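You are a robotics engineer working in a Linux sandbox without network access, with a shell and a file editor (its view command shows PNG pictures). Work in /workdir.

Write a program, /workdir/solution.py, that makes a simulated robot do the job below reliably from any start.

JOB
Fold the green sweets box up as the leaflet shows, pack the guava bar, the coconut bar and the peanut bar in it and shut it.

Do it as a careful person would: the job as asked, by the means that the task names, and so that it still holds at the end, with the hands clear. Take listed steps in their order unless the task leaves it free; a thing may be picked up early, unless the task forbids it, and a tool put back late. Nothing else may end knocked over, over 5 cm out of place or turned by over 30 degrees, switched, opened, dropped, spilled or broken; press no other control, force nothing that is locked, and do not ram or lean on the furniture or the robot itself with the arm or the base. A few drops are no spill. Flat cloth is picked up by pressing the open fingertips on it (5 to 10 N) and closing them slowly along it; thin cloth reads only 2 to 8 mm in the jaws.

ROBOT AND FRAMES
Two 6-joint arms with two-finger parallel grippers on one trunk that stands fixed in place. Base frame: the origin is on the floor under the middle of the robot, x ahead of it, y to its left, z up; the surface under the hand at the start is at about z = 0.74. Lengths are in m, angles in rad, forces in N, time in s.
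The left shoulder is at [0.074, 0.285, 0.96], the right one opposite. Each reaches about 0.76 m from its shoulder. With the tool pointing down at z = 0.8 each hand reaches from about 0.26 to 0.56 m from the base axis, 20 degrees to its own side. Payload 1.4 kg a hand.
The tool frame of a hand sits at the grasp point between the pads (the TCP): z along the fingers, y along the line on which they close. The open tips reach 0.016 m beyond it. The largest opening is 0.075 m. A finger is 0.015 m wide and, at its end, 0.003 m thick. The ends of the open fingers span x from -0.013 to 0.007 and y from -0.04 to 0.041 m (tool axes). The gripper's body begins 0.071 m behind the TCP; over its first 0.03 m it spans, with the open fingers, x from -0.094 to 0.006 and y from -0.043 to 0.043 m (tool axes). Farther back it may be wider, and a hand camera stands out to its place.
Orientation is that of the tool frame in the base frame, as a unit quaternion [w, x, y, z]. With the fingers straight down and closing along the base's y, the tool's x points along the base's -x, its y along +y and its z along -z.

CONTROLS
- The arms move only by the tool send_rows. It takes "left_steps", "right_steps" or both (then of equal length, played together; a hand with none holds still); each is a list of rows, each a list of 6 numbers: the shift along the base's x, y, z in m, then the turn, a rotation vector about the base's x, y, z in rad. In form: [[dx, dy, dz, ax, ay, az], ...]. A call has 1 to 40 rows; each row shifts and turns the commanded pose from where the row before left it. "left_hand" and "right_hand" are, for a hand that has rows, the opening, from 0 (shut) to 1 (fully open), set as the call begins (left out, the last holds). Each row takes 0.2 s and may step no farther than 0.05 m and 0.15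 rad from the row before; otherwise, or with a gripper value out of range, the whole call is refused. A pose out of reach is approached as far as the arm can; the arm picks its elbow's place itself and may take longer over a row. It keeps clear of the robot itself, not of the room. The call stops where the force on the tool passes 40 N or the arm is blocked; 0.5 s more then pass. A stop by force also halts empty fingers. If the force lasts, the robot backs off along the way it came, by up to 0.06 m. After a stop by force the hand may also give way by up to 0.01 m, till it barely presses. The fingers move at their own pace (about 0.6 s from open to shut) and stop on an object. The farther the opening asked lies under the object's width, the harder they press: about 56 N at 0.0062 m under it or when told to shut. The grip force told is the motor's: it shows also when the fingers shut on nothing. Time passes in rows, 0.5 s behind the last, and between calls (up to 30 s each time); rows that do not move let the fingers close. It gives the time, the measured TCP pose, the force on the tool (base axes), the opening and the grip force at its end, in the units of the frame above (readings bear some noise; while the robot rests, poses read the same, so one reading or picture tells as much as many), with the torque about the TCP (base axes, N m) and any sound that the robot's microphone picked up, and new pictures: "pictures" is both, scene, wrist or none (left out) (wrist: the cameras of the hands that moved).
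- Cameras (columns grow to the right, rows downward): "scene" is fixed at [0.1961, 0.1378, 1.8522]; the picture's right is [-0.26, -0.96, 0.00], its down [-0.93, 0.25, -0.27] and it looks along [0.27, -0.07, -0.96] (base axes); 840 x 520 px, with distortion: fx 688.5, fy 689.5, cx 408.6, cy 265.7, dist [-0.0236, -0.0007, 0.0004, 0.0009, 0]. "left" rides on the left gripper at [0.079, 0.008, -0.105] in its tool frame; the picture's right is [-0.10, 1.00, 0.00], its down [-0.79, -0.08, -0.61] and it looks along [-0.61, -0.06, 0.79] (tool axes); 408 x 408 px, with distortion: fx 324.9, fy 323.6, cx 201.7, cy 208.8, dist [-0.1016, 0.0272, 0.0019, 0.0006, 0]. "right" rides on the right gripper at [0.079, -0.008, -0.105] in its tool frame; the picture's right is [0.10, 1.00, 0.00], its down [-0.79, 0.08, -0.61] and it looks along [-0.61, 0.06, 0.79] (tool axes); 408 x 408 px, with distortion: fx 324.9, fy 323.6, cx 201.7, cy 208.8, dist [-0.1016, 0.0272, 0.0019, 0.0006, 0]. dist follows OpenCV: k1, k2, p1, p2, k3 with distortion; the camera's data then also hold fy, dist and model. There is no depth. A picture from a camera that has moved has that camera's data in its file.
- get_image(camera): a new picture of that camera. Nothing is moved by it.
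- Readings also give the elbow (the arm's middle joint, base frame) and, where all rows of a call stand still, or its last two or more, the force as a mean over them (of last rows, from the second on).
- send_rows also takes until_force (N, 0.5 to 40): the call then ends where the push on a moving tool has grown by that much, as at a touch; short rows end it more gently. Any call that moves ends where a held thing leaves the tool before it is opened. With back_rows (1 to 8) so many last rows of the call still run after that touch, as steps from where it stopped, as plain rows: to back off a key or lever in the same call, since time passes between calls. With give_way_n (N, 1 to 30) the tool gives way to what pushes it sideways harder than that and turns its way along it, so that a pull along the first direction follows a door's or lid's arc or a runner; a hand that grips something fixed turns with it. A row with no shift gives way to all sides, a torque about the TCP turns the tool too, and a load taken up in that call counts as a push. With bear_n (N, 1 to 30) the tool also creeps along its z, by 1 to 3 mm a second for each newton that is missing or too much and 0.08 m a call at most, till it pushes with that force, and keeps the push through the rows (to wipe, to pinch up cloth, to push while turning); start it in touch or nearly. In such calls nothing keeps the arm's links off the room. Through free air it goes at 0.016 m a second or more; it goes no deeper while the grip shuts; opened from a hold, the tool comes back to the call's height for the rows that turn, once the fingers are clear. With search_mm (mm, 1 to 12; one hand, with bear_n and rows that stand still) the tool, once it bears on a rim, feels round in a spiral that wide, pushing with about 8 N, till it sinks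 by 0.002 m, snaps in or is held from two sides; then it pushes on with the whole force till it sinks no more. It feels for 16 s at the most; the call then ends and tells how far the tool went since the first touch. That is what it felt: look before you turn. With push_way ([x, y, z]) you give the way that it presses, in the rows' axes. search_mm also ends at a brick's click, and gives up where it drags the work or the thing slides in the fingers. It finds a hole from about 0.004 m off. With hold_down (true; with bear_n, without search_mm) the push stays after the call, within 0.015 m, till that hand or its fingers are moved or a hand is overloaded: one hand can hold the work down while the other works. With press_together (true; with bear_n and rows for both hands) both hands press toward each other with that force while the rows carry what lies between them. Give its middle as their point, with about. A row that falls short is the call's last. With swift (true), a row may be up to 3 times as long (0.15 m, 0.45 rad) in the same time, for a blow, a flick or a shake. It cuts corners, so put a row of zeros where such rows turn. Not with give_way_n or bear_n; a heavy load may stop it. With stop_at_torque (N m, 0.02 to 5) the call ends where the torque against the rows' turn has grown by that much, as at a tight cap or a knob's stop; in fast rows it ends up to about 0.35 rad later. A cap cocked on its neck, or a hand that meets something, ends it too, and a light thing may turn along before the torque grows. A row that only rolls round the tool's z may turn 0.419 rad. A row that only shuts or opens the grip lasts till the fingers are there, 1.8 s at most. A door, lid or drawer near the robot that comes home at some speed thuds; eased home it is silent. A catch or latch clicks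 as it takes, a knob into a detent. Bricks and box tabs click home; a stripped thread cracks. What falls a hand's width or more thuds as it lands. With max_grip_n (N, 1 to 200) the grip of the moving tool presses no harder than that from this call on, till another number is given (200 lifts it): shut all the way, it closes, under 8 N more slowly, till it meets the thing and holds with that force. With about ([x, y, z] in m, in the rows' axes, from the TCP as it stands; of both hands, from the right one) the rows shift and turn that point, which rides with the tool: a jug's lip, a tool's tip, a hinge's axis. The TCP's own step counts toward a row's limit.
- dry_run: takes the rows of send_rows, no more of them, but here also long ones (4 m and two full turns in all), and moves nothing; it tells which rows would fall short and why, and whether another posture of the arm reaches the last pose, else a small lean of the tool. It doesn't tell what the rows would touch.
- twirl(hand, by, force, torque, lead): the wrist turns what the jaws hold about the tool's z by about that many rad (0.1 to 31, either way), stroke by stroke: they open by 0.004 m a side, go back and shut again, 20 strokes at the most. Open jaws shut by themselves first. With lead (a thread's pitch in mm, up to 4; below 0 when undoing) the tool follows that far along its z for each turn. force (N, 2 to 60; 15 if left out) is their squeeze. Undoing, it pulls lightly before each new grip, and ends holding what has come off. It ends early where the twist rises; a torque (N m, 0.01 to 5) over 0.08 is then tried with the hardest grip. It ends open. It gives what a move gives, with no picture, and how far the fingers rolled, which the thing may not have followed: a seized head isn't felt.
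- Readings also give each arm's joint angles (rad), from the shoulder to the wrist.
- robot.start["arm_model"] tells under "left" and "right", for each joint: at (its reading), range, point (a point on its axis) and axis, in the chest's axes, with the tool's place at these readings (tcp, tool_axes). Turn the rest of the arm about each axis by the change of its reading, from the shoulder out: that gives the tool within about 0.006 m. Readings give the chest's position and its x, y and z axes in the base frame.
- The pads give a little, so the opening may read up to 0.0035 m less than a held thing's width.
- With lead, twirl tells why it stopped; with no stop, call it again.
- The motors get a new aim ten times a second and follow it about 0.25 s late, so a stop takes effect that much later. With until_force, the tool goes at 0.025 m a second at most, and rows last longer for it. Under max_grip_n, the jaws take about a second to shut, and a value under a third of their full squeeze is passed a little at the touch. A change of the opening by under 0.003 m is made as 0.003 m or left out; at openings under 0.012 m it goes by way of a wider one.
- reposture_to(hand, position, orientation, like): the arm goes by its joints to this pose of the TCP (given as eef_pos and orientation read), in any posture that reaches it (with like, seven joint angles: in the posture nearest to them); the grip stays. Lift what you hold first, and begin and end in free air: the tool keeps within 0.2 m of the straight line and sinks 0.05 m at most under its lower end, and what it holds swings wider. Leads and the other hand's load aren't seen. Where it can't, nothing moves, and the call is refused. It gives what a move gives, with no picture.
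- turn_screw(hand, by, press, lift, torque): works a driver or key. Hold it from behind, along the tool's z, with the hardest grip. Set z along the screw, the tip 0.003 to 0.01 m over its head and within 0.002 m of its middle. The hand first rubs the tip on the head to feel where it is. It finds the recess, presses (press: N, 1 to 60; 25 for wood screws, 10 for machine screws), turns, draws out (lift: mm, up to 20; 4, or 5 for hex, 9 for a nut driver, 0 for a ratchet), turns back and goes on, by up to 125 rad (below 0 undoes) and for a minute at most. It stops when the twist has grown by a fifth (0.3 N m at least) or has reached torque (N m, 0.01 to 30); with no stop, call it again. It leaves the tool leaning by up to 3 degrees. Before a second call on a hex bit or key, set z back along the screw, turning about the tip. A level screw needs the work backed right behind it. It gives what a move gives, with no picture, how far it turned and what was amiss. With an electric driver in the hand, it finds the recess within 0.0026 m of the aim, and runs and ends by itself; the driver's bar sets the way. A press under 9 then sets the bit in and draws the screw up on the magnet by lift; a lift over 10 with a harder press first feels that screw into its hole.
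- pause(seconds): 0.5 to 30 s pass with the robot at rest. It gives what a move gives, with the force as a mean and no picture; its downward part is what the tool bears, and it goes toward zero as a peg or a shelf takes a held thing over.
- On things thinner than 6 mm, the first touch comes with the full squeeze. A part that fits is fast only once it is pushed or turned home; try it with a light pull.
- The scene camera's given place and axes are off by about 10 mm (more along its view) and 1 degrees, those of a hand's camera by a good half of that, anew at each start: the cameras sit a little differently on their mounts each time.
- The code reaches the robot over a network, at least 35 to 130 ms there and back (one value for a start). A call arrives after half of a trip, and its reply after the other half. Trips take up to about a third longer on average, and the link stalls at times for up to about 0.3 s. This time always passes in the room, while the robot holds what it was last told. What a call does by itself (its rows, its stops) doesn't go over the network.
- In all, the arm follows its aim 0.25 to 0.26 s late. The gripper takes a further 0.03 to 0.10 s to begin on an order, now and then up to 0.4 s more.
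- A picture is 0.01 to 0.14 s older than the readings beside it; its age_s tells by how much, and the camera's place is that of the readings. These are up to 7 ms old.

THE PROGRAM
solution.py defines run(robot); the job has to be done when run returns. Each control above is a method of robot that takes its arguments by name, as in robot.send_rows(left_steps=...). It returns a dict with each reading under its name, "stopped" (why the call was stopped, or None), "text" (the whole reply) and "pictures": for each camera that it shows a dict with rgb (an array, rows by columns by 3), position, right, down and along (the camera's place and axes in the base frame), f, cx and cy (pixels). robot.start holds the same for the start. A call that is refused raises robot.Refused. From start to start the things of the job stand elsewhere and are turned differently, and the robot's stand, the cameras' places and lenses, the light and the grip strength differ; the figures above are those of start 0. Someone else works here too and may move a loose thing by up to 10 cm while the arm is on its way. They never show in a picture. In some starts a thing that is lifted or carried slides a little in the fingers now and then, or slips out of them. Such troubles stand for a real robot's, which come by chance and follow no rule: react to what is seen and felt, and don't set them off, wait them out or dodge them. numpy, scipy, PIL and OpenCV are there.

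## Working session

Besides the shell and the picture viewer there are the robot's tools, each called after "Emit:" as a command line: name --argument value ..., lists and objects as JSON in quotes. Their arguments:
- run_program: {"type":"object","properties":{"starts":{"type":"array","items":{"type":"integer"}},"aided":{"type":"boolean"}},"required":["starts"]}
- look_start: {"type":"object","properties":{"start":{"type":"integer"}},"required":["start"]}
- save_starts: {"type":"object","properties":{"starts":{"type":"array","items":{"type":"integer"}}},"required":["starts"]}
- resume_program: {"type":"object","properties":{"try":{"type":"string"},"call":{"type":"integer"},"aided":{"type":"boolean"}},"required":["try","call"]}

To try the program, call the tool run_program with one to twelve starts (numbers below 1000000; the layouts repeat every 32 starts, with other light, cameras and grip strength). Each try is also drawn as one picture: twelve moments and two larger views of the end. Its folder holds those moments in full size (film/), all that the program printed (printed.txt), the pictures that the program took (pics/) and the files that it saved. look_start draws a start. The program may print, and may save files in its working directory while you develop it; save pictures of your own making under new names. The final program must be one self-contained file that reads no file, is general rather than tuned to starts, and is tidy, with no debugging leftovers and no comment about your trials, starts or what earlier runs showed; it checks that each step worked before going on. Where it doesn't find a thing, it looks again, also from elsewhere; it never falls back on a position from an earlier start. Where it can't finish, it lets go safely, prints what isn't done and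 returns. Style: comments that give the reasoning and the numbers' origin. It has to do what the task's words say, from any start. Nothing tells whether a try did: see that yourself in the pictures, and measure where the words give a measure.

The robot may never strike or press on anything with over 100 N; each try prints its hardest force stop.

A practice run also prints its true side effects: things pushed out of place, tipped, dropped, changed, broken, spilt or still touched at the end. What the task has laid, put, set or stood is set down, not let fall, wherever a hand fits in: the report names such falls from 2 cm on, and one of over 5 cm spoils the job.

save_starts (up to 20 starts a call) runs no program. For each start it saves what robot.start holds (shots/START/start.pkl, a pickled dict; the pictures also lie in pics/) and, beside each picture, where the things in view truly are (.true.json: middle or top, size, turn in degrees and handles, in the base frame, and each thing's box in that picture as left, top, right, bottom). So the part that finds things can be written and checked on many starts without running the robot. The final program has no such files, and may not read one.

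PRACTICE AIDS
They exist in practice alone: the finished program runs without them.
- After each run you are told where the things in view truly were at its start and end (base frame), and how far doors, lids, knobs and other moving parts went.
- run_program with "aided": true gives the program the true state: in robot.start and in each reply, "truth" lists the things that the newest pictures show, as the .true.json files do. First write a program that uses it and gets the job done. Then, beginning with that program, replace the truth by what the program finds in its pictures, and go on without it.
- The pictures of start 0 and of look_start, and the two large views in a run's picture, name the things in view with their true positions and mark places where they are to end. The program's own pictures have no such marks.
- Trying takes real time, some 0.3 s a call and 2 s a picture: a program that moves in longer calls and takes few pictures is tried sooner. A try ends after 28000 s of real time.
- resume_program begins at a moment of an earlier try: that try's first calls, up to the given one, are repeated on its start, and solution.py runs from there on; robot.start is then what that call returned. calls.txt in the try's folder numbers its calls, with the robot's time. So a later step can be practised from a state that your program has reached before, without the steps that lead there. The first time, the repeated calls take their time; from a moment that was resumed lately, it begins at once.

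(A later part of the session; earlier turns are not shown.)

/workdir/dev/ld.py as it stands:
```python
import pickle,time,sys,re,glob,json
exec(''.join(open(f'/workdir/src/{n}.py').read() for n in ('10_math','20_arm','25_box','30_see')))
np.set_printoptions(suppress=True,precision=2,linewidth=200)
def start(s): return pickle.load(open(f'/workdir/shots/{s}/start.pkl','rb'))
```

View /workdir/v/m.png

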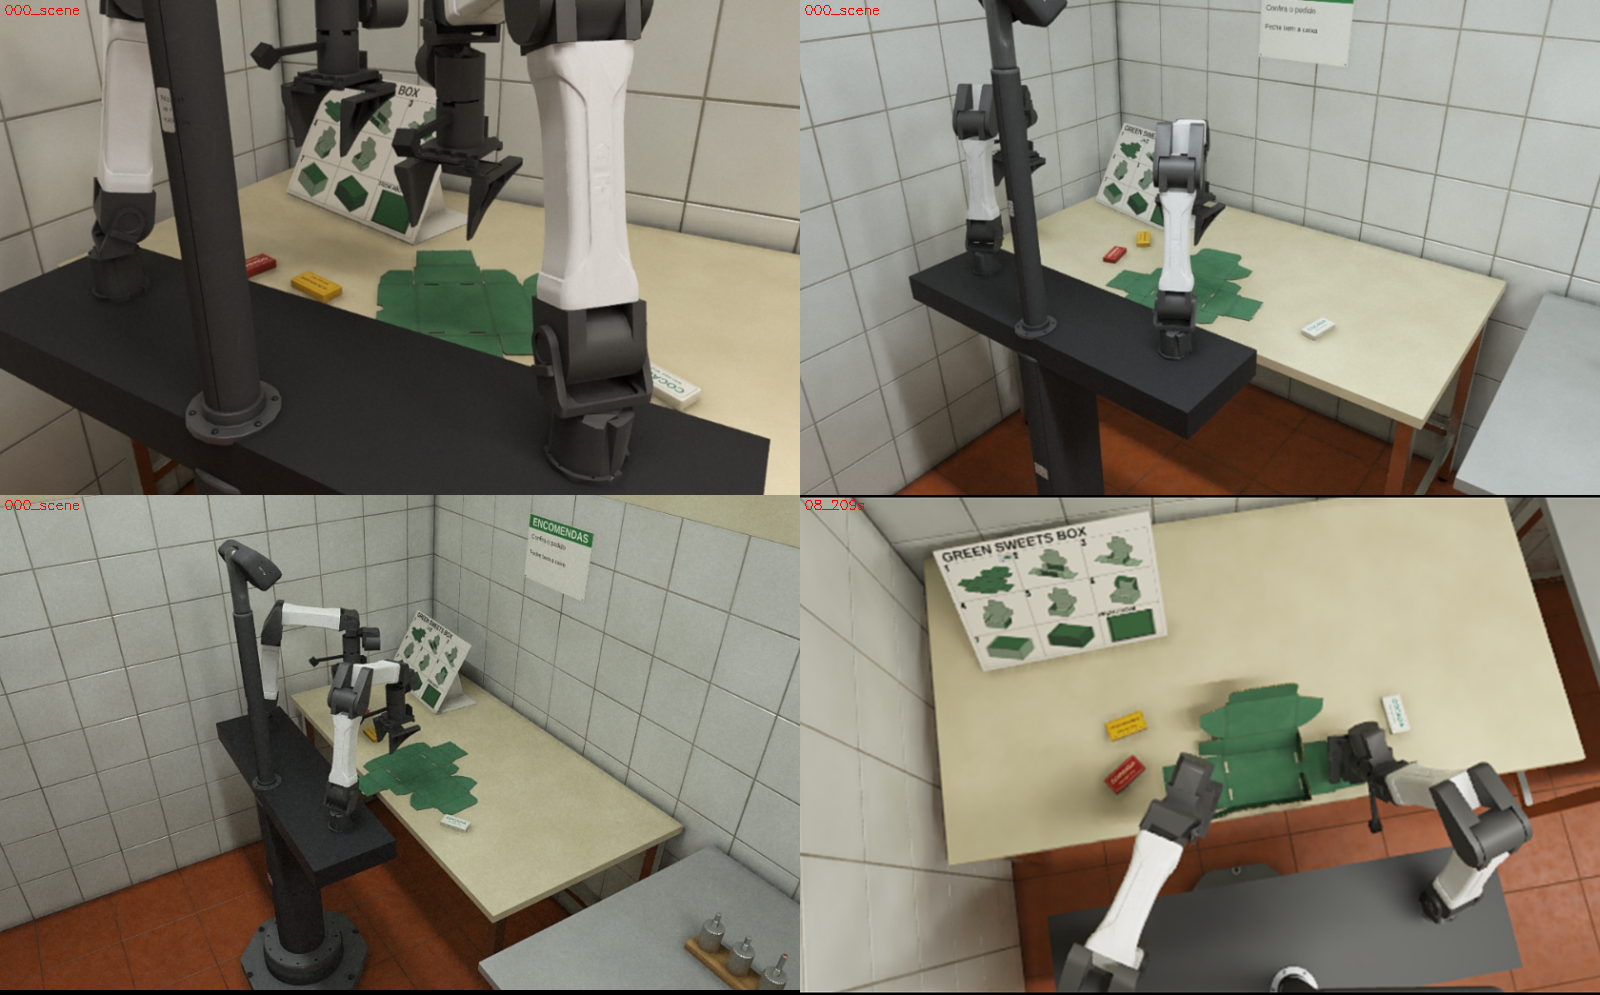

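```bash
cd /workdir; ls; ls src dev; wc -l src/* dev/xp.py dev/geo.py dev/hand.py; ls runs | tail -5
```

```text
dev
geo0.py
pics
runs
shots
solution.py
src
start0
v
dev:
ba0.py
base.py
bk.py
cal0.py
cal1.py
col0.py
e1.py
e10.py
e11.py
e2.py
e3.py
e4.py
e5.py
e6.py
e7.py
e8.py
e9.py
fit0.py
fr0.py
g1.py
g2.py
geo.py
hand.py
kin.py
ld.py
mini.py
mk.sh
mont.py
real.py
rect0.py
st0.py
st1.py
tcal.py
tip0.py
tip1.py
top.py
xp.py

src:
10_math.py
20_arm.py
25_box.py
30_see.py
40_move.py
   62 src/10_math.py
   99 src/20_arm.py
   61 src/25_box.py
  170 src/30_see.py
   91 src/40_move.py
  160 dev/xp.py
   49 dev/geo.py
   54 dev/hand.py
  746 total
026_start15
027_start15
028_start15
029_start15
030_start15
```

```bash
cd /workdir; cat src/10_math.py src/20_arm.py src/25_box.py
```

```text
import cv2
import numpy as np
from scipy import ndimage
from scipy.optimize import least_squares
from scipy.spatial.transform import Rotation

HANDS = ("left", "right")
TABLE = 0.74                        # height of the table's top, from the task's sheet
MM = 1e-3
UP = np.array([0.0, 0.0, 1.0])
DOWN = np.diag([-1.0, 1.0, -1.0])   # the tool with its fingers down, closing along y


class Trouble(Exception):
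    """A step did not work and cannot be put right."""


# ---------------------------------------------------------------- small geometry

def vec(*values):
    return np.array(values, float)


def unit(v):
    return v / np.linalg.norm(v)


def cross(a, b):
    return np.stack([a[..., 1] * b[..., 2] - a[..., 2] * b[..., 1],
                     a[..., 2] * b[..., 0] - a[..., 0] * b[..., 2],
                     a[..., 0] * b[..., 1] - a[..., 1] * b[..., 0]], -1)


def turn(rotvec):
    return cv2.Rodrigues(np.asarray(rotvec, float))[0]


def turn_of(matrix):
    return Rotation.from_matrix(matrix).as_rotvec()


def rot_x(degrees):
    return turn([np.radians(degrees), 0, 0])


def rot_y(degrees):
    return turn([0, np.radians(degrees), 0])


def rot_z(degrees):
    return turn([0, 0, np.radians(degrees)])


def wrap(degrees):
    return (degrees + 180) % 360 - 180


def blend(a, b, share):
    """The pose that lies this share of the way from pose a to pose b."""
    return a[0] + (b[0] - a[0]) * share, turn(turn_of(b[1] @ a[1].T) * share) @ a[1]


# ---------------------------------------------------------------- the arms

TIP = vec(0, 0, 0.016)              # the middle between the fingers' ends, in the tool frame


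class Arm:
    """One arm's kinematics, with the errors between its motors' readings and its real pose.

    Poses are (place of the fingertips, tool axes). Calibration fills in `offset`, `sag` and `mount`.
    """

    JOINTS = [0, 1, 3, 4, 5, 6]     # the third of the seven readings is no joint on this robot
    # A joint trails its command by friction over stiffness (rad), as measured in free air.
    FRICTION = vec(4, 14, 10, 6, 9, 8) * 1e-3
    STIFFNESS = vec(80, 80, 80, 10, 10, 10)     # N m per rad, from pressing on the table

    def __init__(self, name, start):
        model, chest = start["arm_model"][name], vec(*start["chest position"])
        self.name = name
        self.side = 1 if name == "left" else -1
        self.zero = np.array(model["at"])[self.JOINTS]
        self.limits = np.array(model["range"])[self.JOINTS]
        self.points = np.array(model["point"])[self.JOINTS] + chest
        self.axes = np.array([unit(a) for a in np.array(model["axis"])[self.JOINTS]])
        self.tcp = np.array(model["tcp"]) + chest
        self.tool = Rotation.from_matrix(np.array(model["tool_axes"]).T).as_matrix()
        self.offset = np.zeros(6)
        self.sag = vec(0, 2, 1, 12, 6, 0) * 1e-3    # rad per N m of the arm's own weight
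        self.mount = np.zeros(6)                    # shift and turn of the camera on its bracket
        self.read(start)
        self.command = self.q.copy()                # what the motors were last told
        self.goal = self.q.copy()                   # where they were meant to get by that
        self.lead = np.zeros(6)                     # the share of the command that beats friction
        self.bias = np.zeros(6)                     # the share that beats a steady load
        self.push = np.zeros(6)                     # force and torque that the fingertips are to exert
        picture = start["pictures"][name]
        place, axes = self.chain(self.q)[:2]
        self.bracket = (axes.T @ (picture["position"] - place), axes.T @ camera_axes(picture))

    def read(self, reply):
        self.q = np.array(reply[self.name + "_joint angles"])[self.JOINTS]
        self.width = reply[self.name + "_gripper_width"]
        self.force = vec(*reply[self.name + "_ft_force"])

    def chain(self, q):
        """TCP, tool axes, and each joint's point and axis, for an ideal arm."""
        rotation, shift, points, axes = np.eye(3), np.zeros(3), [], []
        for axis, point, angle in zip(self.axes, self.points, q - self.zero):
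            points.append(rotation @ point + shift)
            axes.append(rotation @ axis)
            step = turn(axis * angle)
            shift = shift + rotation @ (point - step @ point)
            rotation = rotation @ step
        return rotation @ self.tcp + shift, rotation @ self.tool, np.array(points), np.array(axes)

    def weight(self, q):
        """Torque of the arm's own weight at each joint, from rough link masses (kg)."""
        place, tool, points, axes = self.chain(q)
        masses = vec(0, 1.2, 1.0, 0.4, 0.35, 0.6)
        middles = np.array([points[0], (points[1] + points[2]) / 2, (points[2] + points[3]) / 2,
                            points[4], points[5], place + tool @ vec(-0.044, 0, -0.1)])
        beyond = np.cumsum(masses[::-1])[::-1, None]
        lever = np.cumsum((masses[:, None] * middles)[::-1], 0)[::-1] - beyond * points
        return (cross(lever, -9.81 * UP) * axes).sum(1)

    def real(self, q):
        return self.chain(q + self.offset + self.sag * self.weight(q))

    def pose(self, q=None):
        place, tool = self.real(self.q if q is None else q)[:2]
        return place + tool @ TIP, tool

    def camera(self, q=None):
        place, tool = self.real(self.q if q is None else q)[:2]
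        return (place + tool @ (self.bracket[0] + self.mount[:3]),
                tool @ turn(self.mount[3:]) @ self.bracket[1])

    def jacobian(self, q):
        place, tool, points, axes = self.real(q)
        tip = place + tool @ TIP
        return tip, tool, np.vstack([cross(axes, tip - points).T, axes.T])

    def solve(self, pose, q):
        """The readings at which the hand really has this pose; None if there are none near q."""
        q = q.copy()
        for _ in range(30):
            tip, tool, jacobian = self.jacobian(q)
            miss = np.r_[pose[0] - tip, turn_of(pose[1] @ tool.T)]
            if np.abs(miss).max() < 1e-4:
                return q
            step = np.linalg.solve(jacobian.T @ jacobian + 1e-5 * np.eye(6), jacobian.T @ miss)
            q += step * min(1, 0.4 / np.abs(step).max())
        return None

    def margin(self, q):
        """How far the tightest joint is from its end (rad)."""
        return np.minimum(q - self.limits[:, 0], self.limits[:, 1] - q).min()


# ---------------------------------------------------------------- the box

CARD = 0.003                        # the card's thickness; the creases bend about its middle
LEFT, RIGHT = -1, 1                 # the box's sides, as signs of its x


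def make_panels():
    """Each panel's parent, a point of its crease, the way out from there, and its outline when flat.

    The box's frame: origin under the middle of the floor panel, y toward the lid, z up. The sizes (mm)
    were measured in hand-camera pictures of the flat blank.
    """
    def mirrored(half):
        return half + [(-x, y) for x, y in half[::-1]]

    panels = {
        "floor": (None, (0, 0), (0, 1), mirrored([(83.2, -56.6), (83.2, 56.6)])),
        "front": ("floor", (0, -56.6), (0, -1),
                  mirrored([(3, -108.9), (8, -112), (11, -119.4), (79.8, -119.4), (79.8, -56.6)])),
        "back": ("floor", (0, 56.6), (0, 1), mirrored([(79.8, 56.6), (79.8, 119.4)])),
        "lid": ("back", (0, 119.4), (0, 1), mirrored([(72.1, 119.4), (72.1, 229.1)])),
        "tuck": ("lid", (0, 229.1), (0, 1),
                 mirrored([(67.3, 229.1), (67.3, 268.5), (64.4, 275.4), (60.2, 280.8), (54.5, 284.3), (48, 286.3)]))}
    ear = [(79.8, 59), (131, 59), (132.5, 63), (132.5, 101.6), (107.5, 115.6), (79.8, 117.3)]
    wing = [(72.1, 121.9), (73.9, 121.9), (88.9, 127), (102, 136.6), (116.4, 153.8), (126, 169.2), (126, 203.9),
            (72.1, 222.9)]
    for side in (LEFT, RIGHT):
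        for name, parent, crease, outline in (
                ("front ear", "front", 79.8, [(x, -y) for x, y in ear[::-1]]),
                ("back ear", "back", 79.8, ear),
                ("wing", "lid", 72.1, wing),
                ("outer", "floor", 83.2, [(83.2, -57.9), (146.3, -57.9), (146.3, 57.9), (83.2, 57.9)]),
                ("top", ("outer", side), 146.3, [(146.3, -57.9), (152.9, -53.8), (152.9, 53.8), (146.3, 57.9)]),
                ("inner", ("top", side), 152.9, [(152.9, -53.8), (214.6, -50.7), (214.6, 50.7), (152.9, 53.8)])):
            panels[name, side] = (parent, (side * crease, 0), (side, 0), [(side * x, y) for x, y in outline[::side]])
    return {name: (parent, vec(*crease, 0) * MM + UP * CARD / 2, vec(*out, 0),
                   np.array([(x * MM, y * MM, CARD / 2) for x, y in outline]))
            for name, (parent, crease, out, outline) in panels.items()}


PANELS = make_panels()
CREASES = list(PANELS)[1:]


def fold(angles):
    """For creases bent by these angles (degrees), each panel's (turn, shift) from its flat place."""
    placed = {"floor": (np.eye(3), np.zeros(3))}
    for name in CREASES:
        parent, crease, out, _ = PANELS[name]
        bend = turn(cross(out, UP) * np.radians(angles.get(name, 0)))
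        axes, shift = placed[parent]
        placed[name] = axes @ bend, shift + axes @ (crease - bend @ crease)
    return placed


def on_panel(name, x, y, angles, off=0):
    """Where the blank's point (x, y) lies (mm), taken `off` mm out from the card's outer face."""
    axes, shift = fold(angles)[name]
    return axes @ vec(x, y, -off) + shift / MM
```

```bash
cd /workdir; cat src/40_move.py dev/xp.py; cat dev/mk.sh
```

```text
# ---------------------------------------------------------------- moving

class Rig:
    """Both arms: turns wanted real poses into rows, and keeps the readings."""

    def __init__(self, robot):
        self.robot = robot
        self.left, self.right = self.arms = [Arm(name, robot.start) for name in HANDS]
        self.reply = robot.start

    def take(self, reply):
        self.reply = reply
        for arm in self.arms:
            arm.read(reply)
        return reply

    def path(self, arm, poses, step, ramp=4):
        """Joint readings along straight lines through the poses, `step` m a row at most."""
        q, push, out = arm.goal, arm.push, []
        here = arm.pose(q)
        for pose in poses:
            wanted = np.r_[pose[2], np.zeros(3)][:6] if len(pose) > 2 else np.zeros(6)
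            # A row may turn 0.15 rad; slow moves turn more slowly in proportion.
            swing = np.linalg.norm(turn_of(pose[1] @ here[1].T)) / min(0.11, step * 12)
            count = max(1, int(np.ceil(max(np.linalg.norm(pose[0] - here[0]) / step, swing,
                                           np.linalg.norm(wanted - push) / ramp))))
            for i in range(count):
                q = arm.solve(blend(here, pose, (i + 1) / count), q)
                if q is None or arm.margin(q) < 0.03:
                    raise Trouble(f"the {arm.name} hand cannot reach {pose[0].round(3)} {q}")
                out.append((q, push + (wanted - push) * (i + 1) / count))
            here, push = pose, wanted
        return out

    def rows(self, arm, goals):
        rows, before = [], arm.chain(arm.command)[:2]
        for q, push in goals:
            # Friction is met by leading each joint in the way that it is going.
            arm.lead = np.clip(arm.lead + 1.5 * (q - arm.goal), -arm.FRICTION, arm.FRICTION)
            arm.goal, arm.push, arm.command = q, push, q + arm.lead + arm.bias
            if push.any():
                arm.command += arm.jacobian(q)[2].T @ push / arm.STIFFNESS
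            now = arm.chain(arm.command)[:2]
            rows.append(np.r_[now[0] - before[0], turn_of(now[1] @ before[1].T)])
            before = now
        return rows

    def play(self, goals, openings=None, pictures=None, **options):
        """Run lists of joint goals (by arm) together; the shorter list waits at its end."""
        goals = {arm: goals.get(arm, [(arm.goal, arm.push)]) for arm in self.arms if arm in goals or arm.push.any()}
        count = max(len(g) for g in goals.values())
        rows = {arm: self.rows(arm, g + g[-1:] * (count - len(g))) for arm, g in goals.items()}
        steps = {arm: [] for arm in goals}
        for i in range(count):
            parts = max(max(np.linalg.norm(r[i][:3]) / 0.048, np.linalg.norm(r[i][3:]) / 0.145) for r in rows.values())
            parts = max(1, int(np.ceil(parts)))
            for arm in goals:
                steps[arm] += [(rows[arm][i] / parts).tolist()] * parts
        count = len(next(iter(steps.values())))
        for first in range(0, count, 40):
            call = {arm.name + "_steps": s[first:first + 40] for arm, s in steps.items()}
            call.update({arm.name + "_hand": float(np.clip(w / 0.075, 0, 1)) for arm, w in (openings or {}).items()})
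            if pictures and first + 40 >= count:
                call["pictures"] = pictures
            reply = self.take(self.robot.send_rows(**call, **options))
            if reply["stopped"] or "short by" in reply["text"]:
                # The robot has dropped the rest of the command; start again from where the arms are.
                for arm in self.arms:
                    arm.command, arm.lead = arm.q.copy(), np.zeros(6)
                    if np.any([np.any(g[0] != goals[arm][0][0]) for g in goals.get(arm, [])]):
                        arm.goal, arm.push = arm.q.copy(), np.zeros(6)
                print("stopped:", reply["stopped"], [l for l in reply["text"].split("\n") if "short by" in l])
                return False
        return True

    def move(self, arm, *poses, step=0.035, ramp=4, opening=None, wait=0, pictures=None, **options):
        goals = self.path(arm, poses, step, ramp) or [(arm.goal, arm.push)]
        return self.play({arm: goals + goals[-1:] * wait}, None if opening is None else {arm: opening},
                         pictures, **options)

    def settle(self, arm, within=0.001, tries=3):
        """Take out what the hand is off its goal, by correcting the command."""
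        for _ in range(tries):
            if np.linalg.norm(arm.pose()[0] - arm.pose(arm.goal)[0]) < within:
                break
            miss = arm.goal - arm.q
            arm.bias = arm.bias + 0.8 * miss
            arm.lead = np.clip(arm.lead + miss, -arm.FRICTION, arm.FRICTION)
            self.play({arm: [(arm.goal, arm.push)]})


import pickle, time
np.set_printoptions(suppress=True,precision=1,linewidth=200)
CAL={17:{'left': [[-0.00199, 0.00347, 0.00966, -0.00053, -0.00562, 0.00351], [-0.00639, -0.01762, 0.00164, -0.02271, -0.00391, 0.02237], [-0.0, 0.00152, 0.00112, 0.0152, 0.00798, -0.0]], 'right': [[0.00343, 0.00224, -0.00776, 0.00439, 0.0055, -0.00245], [0.00751, -0.02182, 0.00795, -0.03875, 0.02392, -0.01006], [-0.0, 0.00126, 0.00085, 0.01179, 0.0071, 0.0]]}}
CAL[15]={'left': [[0.00307, -0.00193, 0.00551, 0.00195, -0.00199, -0.00017], [-0.02595, -0.01773, 0.00622, -0.01842, -0.02099, 0.03461], [-0.0, 0.00171, 8e-05, 0.01587, 0.00846, 0.0]], 'right': [[-0.00686, -0.00245, 0.00265, 0.00121, 0.00501, -0.00306], [0.02453, -0.02658, 0.01492, -0.06748, 0.03598, -0.00296], [0.0, 0.0014, -0.0008, 0.01266, 0.00374, -0.0]]}
FRAME={15:([0.458,-0.019,-160.0],[0.467,-0.014,-158.74]),17:([.395,-.019,-77],[.4,-.0199,-76.76])}
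START=15
def seen(t):
    a,b=map(np.array,FRAME[START]); d=b[2]-a[2]
    return vec(*(b[:2]+rot_z(d)[:2,:2]@(vec(*t['centre'][:2])-a[:2])),t['yaw']+d)
SHORT={'front wall':'F','back wall':'B','lid':'L','tuck flap':'T','right outer wall':'RO','right wall top':'RT','right inner wall':'RI','left outer wall':'LO','left wall top':'LT','left inner wall':'LI','right front ear':'RFE','left front ear':'LFE','right back ear':'RBE','left back ear':'LBE','right lid wing':'RW','left lid wing':'LW'}
def angles(r): return {SHORT[t['name'][17:]]:t['now'] for t in r.get('truth',[]) if 'now' in t}
RESUME=None
class X(Rig):
    def __init__(s,robot):
        start=START
        now=robot.start; S0=pickle.load(open(f'/workdir/shots/{start}/start.pkl','rb'))
        s.robot=robot; s.left,s.right=s.arms=[Arm(h,S0) for h in HANDS]; s.reply=now; s.n=0; s.log=[]
        if RESUME:
            old=pickle.load(open(f'/workdir/runs/{RESUME[0]}/log.pkl','rb')); s.log=[{k:v for k,v in r.items() if k!='pictures'} for r in old[:RESUME[1]]]; s.n=RESUME[1]; r=s.log[-1]
            for a in s.arms:
                a.read(now); a.command=r['cmd'][a.name]; a.goal=r['goal'][a.name]; a.push=r.get('push',{}).get(a.name,np.zeros(6))
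        for a in s.arms: a.mount,a.offset,a.sag=map(np.array,CAL[start][a.name])
        s.box=None; s.upd({'truth':__import__('json').load(open(f'/workdir/shots/{start}/pics/000_scene.true.json'))['things']})
        for r in s.log: s.upd(r)
    def take(s,r):
        s.n+=1; r['cmd']={a.name:a.command.copy() for a in s.arms}; r['goal']={a.name:a.goal.copy() for a in s.arms}; r['push']={a.name:a.push.copy() for a in s.arms}; s.log.append(r); return Rig.take(s,r)
    def upd(s,r):
        for t in r.get('truth',[]):
            if t['name']=='green sweets box': s.box=seen(t); s.tilt=t['tilt']
    def P(s,x,y,z,R,F=(0,0,0)): 
        B=rot_z(s.box[2]); return vec(s.box[0],s.box[1],TABLE)+B@vec(x,y,z)*MM, B@R, (vec(*F).reshape(-1,3)@B.T).ravel()
    def loc(s,p): return rot_z(s.box[2]).T@(p-vec(s.box[0],s.box[1],TABLE))/MM
    def say(s,tag,a=None,upd=False):
        A={k:round(v) for k,v in angles(s.reply).items() if abs(v)>.7}
        b=[(t['centre'],t['yaw'],t['tilt']) for t in s.reply.get('truth',[]) if t['name']=='green sweets box']
        snd=[l for l in s.reply['text'].split('\n') if 'sound' in l or 'click' in l or 'hear' in l]
        print(s.n,tag,*([s.loc(a.pose()[0]),'g',s.loc(a.pose(a.goal)[0]),'F',rot_z(s.box[2]).T@a.force] if a else []),A,*(b[0] if b else []),*snd)
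        if upd: s.upd(s.reply)
    def save(s): pickle.dump(s.log,open('log.pkl','wb'))
def tool(yaw=0,pitch=0,roll=0):
    """body side of the fin toward yaw; pitch>0: fingers point toward the body side; roll>0: fingers point to the left of it"""
    return rot_z(yaw)@rot_x(roll)@rot_y(-pitch)@DOWN
def run(robot):
    x=X(robot)
    try: exp(x)
    finally: x.save()
def say(s,tag,a=None,upd=False):
    A=' '.join(f'{k}{v:.0f}' for k,v in sorted(angles(s.reply).items()) if abs(v)>1.5)
    b=[t for t in s.reply.get('truth',[]) if t['name']=='green sweets box']; bs=''
    if b:
        d=s.loc(vec(*seen(b[0])[:2],b[0]['centre'][2]))-[0,0,1.2]; dy=wrap(seen(b[0])[2]-s.box[2])
        if np.abs(d).max()>1.4 or abs(dy)>0.5 or b[0]['tilt']: bs='BOX %.0f %.0f %.0f y%.0f t%s'%(*d,dy,b[0]['tilt'])
    snd=[l for l in s.reply['text'].split('\n') if 'sound' in l or 'click' in l or 'hear' in l]
    f=lambda v:','.join('%.0f'%u for u in v)
    print(s.n,tag,*([f(s.loc(a.pose()[0])),'g',f(s.loc(a.pose(a.goal)[0])),'F',f(rot_z(s.box[2]).T@a.force)] if a else []),A,bs,*snd)
    if upd: s.upd(s.reply)
X.say=say
def both(s,l,r,step=.005,**k):
    g={s.left:s.path(s.left,l,step),s.right:s.path(s.right,r,step)}
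    return s.play(g,**k)
X.both=both

def hand(body,lx=0,ly=0): return turn(np.radians([-ly,lx,0]))@rot_z(body)@DOWN
def mir(Rm): return np.diag([-1.,1,1])@Rm@np.diag([1.,-1,1])
def go(s,a,*ps,step=35,tag=None,opening=None,**k):
    ok=s.move(a,*[s.P(*p) for p in ps],step=step*MM,opening=None if opening is None else opening*MM,pictures=k.pop('pictures','wrist' if tag else None),**k)
    if tag: s.say(tag,a)
    return ok
X.go=go
def hold(s,a,X_,Y,H,F=18,z=3):
    s.go(a,(X_,Y,z+25,H)); s.go(a,(X_,Y,z-2,H),(X_,Y,z-2,H,(0,0,-F)),step=6); a.held=(X_,Y,z-2,H,F)
def lift_off(s,a,up=25):
    X_,Y,z,H,F=a.held; s.go(a,(X_,Y,z,H),(X_,Y,z+up,H),step=10,ramp=6)
X.hold=hold; X.lift_off=lift_off
def flat_lift(x,a,hinge,out,Lw,H,tmax,N=9,tag='lift'):
    o=x.left if a is x.right else x.right
    hinge,out=vec(*hinge,0),vec(*out,0)
    def at(t,N=N,down=0,gap=0,dz=0):
        c,s=np.cos(np.radians(t)),np.sin(np.radians(t)); d=out*c+UP*s
        return x.P(*(hinge+d*Lw+out*(2+gap)+UP*dz),H,-N*d-down*UP)
    x.move(a,at(0,0,0,4,25)); x.move(a,at(0,0,0,3,4),at(0,0,3,3,0),step=.005)
    hp=o.held
    g={o:x.path(o,[x.P(*hp[:4],out*N*.5-hp[4]*UP)],.005,.5),a:x.path(a,[at(0,N,3)],.005,.8)}
    x.play(g); x.say(tag+' pre',a)
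    x.move(a,*[at(t,N,max(0,3-t/4)) for t in [1,2,3,4.5,6,8,10,12,15,*range(18,tmax+1,4)]],step=.04,pictures='wrist'); x.say(tag+' up',a)
    g={o:x.path(o,[x.P(*hp[:4],-hp[4]*UP)],.005),a:x.path(a,[at(tmax,0),at(tmax,0,0,25,5)],.02)}
    x.play(g,pictures='wrist'); x.say(tag+' off',a)
X.flat_lift=flat_lift
def two(s,ls,rs,step=5,tag=None,ramp=4,**k):
    g={s.left:s.path(s.left,[s.P(*p) for p in ls],step*MM,ramp) or [(s.left.goal,s.left.push)],s.right:s.path(s.right,[s.P(*p) for p in rs],step*MM,ramp) or [(s.right.goal,s.right.push)]}
    ok=s.play(g,pictures='wrist' if tag else None,**k)
    if tag: s.say(tag,s.left); print('    R',s.loc(s.right.pose()[0]).round(),'g',s.loc(s.right.pose(s.right.goal)[0]).round())
    return ok
X.two=two

def pry(x,a,edge,out,body,top=40,pitch=0,F=28,grip=14,tag='pry'):
    edge,out=vec(*edge,0),vec(*out,0); ax=cross(out,UP)
    heel=edge-out*70+UP*3
    H0=turn(out*np.radians(pitch))@hand(body)
    def at(t,dz=0,F=0,share=.75):
        T=turn(ax*np.radians(t)); p=heel+T@out*37.5+UP*dz
        f=-F*UP; return (*p,T@H0,np.r_[f,cross(-(T@out)*.0375*(2*share-1),f)])
    x.go(a,at(-2.3,30),opening=75)
    x.go(a,at(-2.3,6),step=8); x.settle(a)
    x.go(a,at(-2.3,-1),at(-2.3,-1,F),step=6)
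    x.go(a,at(-2.3,-1,F),opening=60,max_grip_n=grip,wait=7); w=a.width
    x.go(a,at(-2.3,-1,F,1),at(5,-1,F,1.1),*[at(t,-1,F,1.1) for t in np.linspace(5,top,4)[1:]],step=5,tag=tag+' top'); print('   w',w,a.width)
    x.go(a,at(top,-1,F*.5,1),opening=75,max_grip_n=200,wait=1)
    x.go(a,at(top,0),at(top*.7,15),at(0,60),step=15,ramp=7,tag=tag+' off')
def drag(x,to,N=7,mu=.45):
    L,R=x.left,x.right; b0=x.box.copy(); d=vec(*to)-b0; d[2]=wrap(d[2])
    u=rot_z(-(b0[2]+d[2]/2))@vec(0,1,0)
    n=max(2,int(np.ceil((np.linalg.norm(d[:2])+abs(d[2])*.002)/.012)))
    poses={}
    for a in x.arms:
        loc=vec(0,.025,.002)+u*.105*a.side; H=rot_x(-20*a.side)@rot_z(-10*a.side)@DOWN
        pts=[vec(*(b0+d*t)[:2],TABLE)+rot_z(b0[2]+d[2]*t)@loc for t in np.linspace(0,1,n+1)]
        fs=[unit(g)*mu*N-N*UP for g in np.gradient(np.array(pts),axis=0)]
        poses[a]=([(pts[0]+UP*.03,H)],[(pts[0],H),(pts[0],H,-N*UP)],[(p,H,f) for p,f in zip(pts,fs)]+[(pts[-1],H,fs[-1]),(pts[-1],H,-N*UP)],[(pts[-1],H),(pts[-1]+UP*.06,H)])
    for i,step in enumerate((.035,.006,.02,.02)):
        x.play({a:x.path(a,poses[a][i],step) for a in x.arms},{a:0 for a in x.arms},pictures='wrist' if i==3 else None)
    x.upd(x.reply); print(x.n,'drag',np.round(x.box*[1000,1000,1]),'want',to)
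def side_of(x,s): return (x.right,x.left) if s>0 else (x.left,x.right)
def M(s,X_,Y,Z,H,F=(0,0,0)):
    """a pose of the right side, mirrored if s<0"""
    return (X_,Y,Z,H,F) if s>0 else (-X_,Y,Z,mir(H),np.r_[-F[0],F[1],F[2]] if len(F)==3 else np.array(F)*[-1,1,1,1,-1,-1])
def look(x,tag,l=(-170,-90,190),r=(170,-90,190)):
    x.two([(*l,hand(60,-15,-15))],[(*r,hand(120,15,-15))],step=35)
    x.take(x.robot.send_rows(left_steps=[[0]*6],right_steps=[[0]*6],pictures='both')); x.say(tag); x.upd(x.reply)
EARS={'front ear':((-35,30,10,-10),(0,30,10,-10),(45,30,15,-5),(90,32,15,0),(120,35,12,0),(165,35,10,0)),
      'back ear':((-35,70,38,0),(0,65,38,0),(30,50,36,-5),(60,35,33,-12),(90,22,25,-20),(120,18,10,-22),(165,18,0,-25))}
def ear(x,s,name,U,top=158):
    a=side_of(x,s)[0]; K=np.array(EARS[name],float); sg=-1 if name=='front ear' else 1
    def at(t,off=5,f=0,dz=0,r=38):
        A={**U,(name,1):t}; H=hand(*[np.interp(t,K[:,0],K[:,i]) for i in (1,2,3)])
        return M(s,*(on_panel((name,1),79.8+r,sg*(56.6+24),A,off)+UP*dz),H,fold(A)[name,1][0]@UP*f)
    p=at(-25,12,0,0,75)
    x.go(a,(p[0]+s*20,p[1],110,p[3]),p,at(-25,12),step=25,opening=0)
    x.go(a,*[at(t,f=2.2) for t in (-15,0,20,45,70,90)],step=10,tag=name+' 90')
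    x.go(a,*[at(t,f=2.2) for t in (110,130,145,top)],step=10,wait=15,tag=name+' top')
    x.go(a,at(140,f=1),at(115),at(90,8),at(60,10),at(45,10,0,0,70),step=15,tag=name+' rel')
    p=at(45,10,0,0,70); x.go(a,(p[0]+s*50,p[1],90,p[3]))
def pinch_front(x,s,F=14):
    """the hand of side s holds the front wall"""
    a=side_of(x,s)[0]; HR=hand(180,45,0)
    x.go(a,M(s,150,-60,130,HR),M(s,90,-60,92,HR),opening=45); x.go(a,M(s,40,-58,42,HR),step=15); x.settle(a)
    x.go(a,M(s,40,-57,42,HR),opening=0,wait=3); x.go(a,M(s,40,-57,42,HR,(0,0,-F)),tag='pinch'); x.upd(x.reply)
def unpinch(x,s):
    a=side_of(x,s)[0]; HR=hand(180,45,0)
    x.go(a,M(s,40,-57,42,HR),ramp=7); x.go(a,M(s,40,-57,42,HR),opening=40,wait=2); x.go(a,M(s,90,-57,92,HR),M(s,150,-57,130,HR))
def side_up(x,s):
    a=side_of(x,s)[0]
    x.go(a,M(s,240,-8,50,hand(90,45,-10)),opening=0); x.go(a,M(s,228,-8,7,hand(90,48,-10)),step=15)
    x.go(a,M(s,222,-8,3,hand(90,48,-10)),M(s,203,-8,3,hand(90,48,-10)),step=4,tag='under')
    def at(o,t,i,lx,ly,off=2,r=49,f=1.2):
        A={('outer',1):o,('top',1):t,('inner',1):i}
        return M(s,*on_panel(('inner',1),152.9+r,-8,A,off),hand(90,lx,ly),fold(A)['inner',1][0]@UP*f)
    x.go(a,at(5,3,18,48,-10,10),at(20,5,20,48,-12,5),step=8)
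    x.go(a,at(40,5,20,48,-15),at(60,5,20,42,-20),at(80,5,20,35,-25),at(90,5,22,28,-26,r=46),step=14,tag='up')
    x.go(a,at(90,15,40,15,-28,r=45,f=3),at(90,20,60,0,-28,r=45,f=3),step=10,tag='over')
cd /workdir; cat src/10_math.py src/20_arm.py src/25_box.py src/30_see.py src/40_move.py dev/xp.py $1 > solution.py
```

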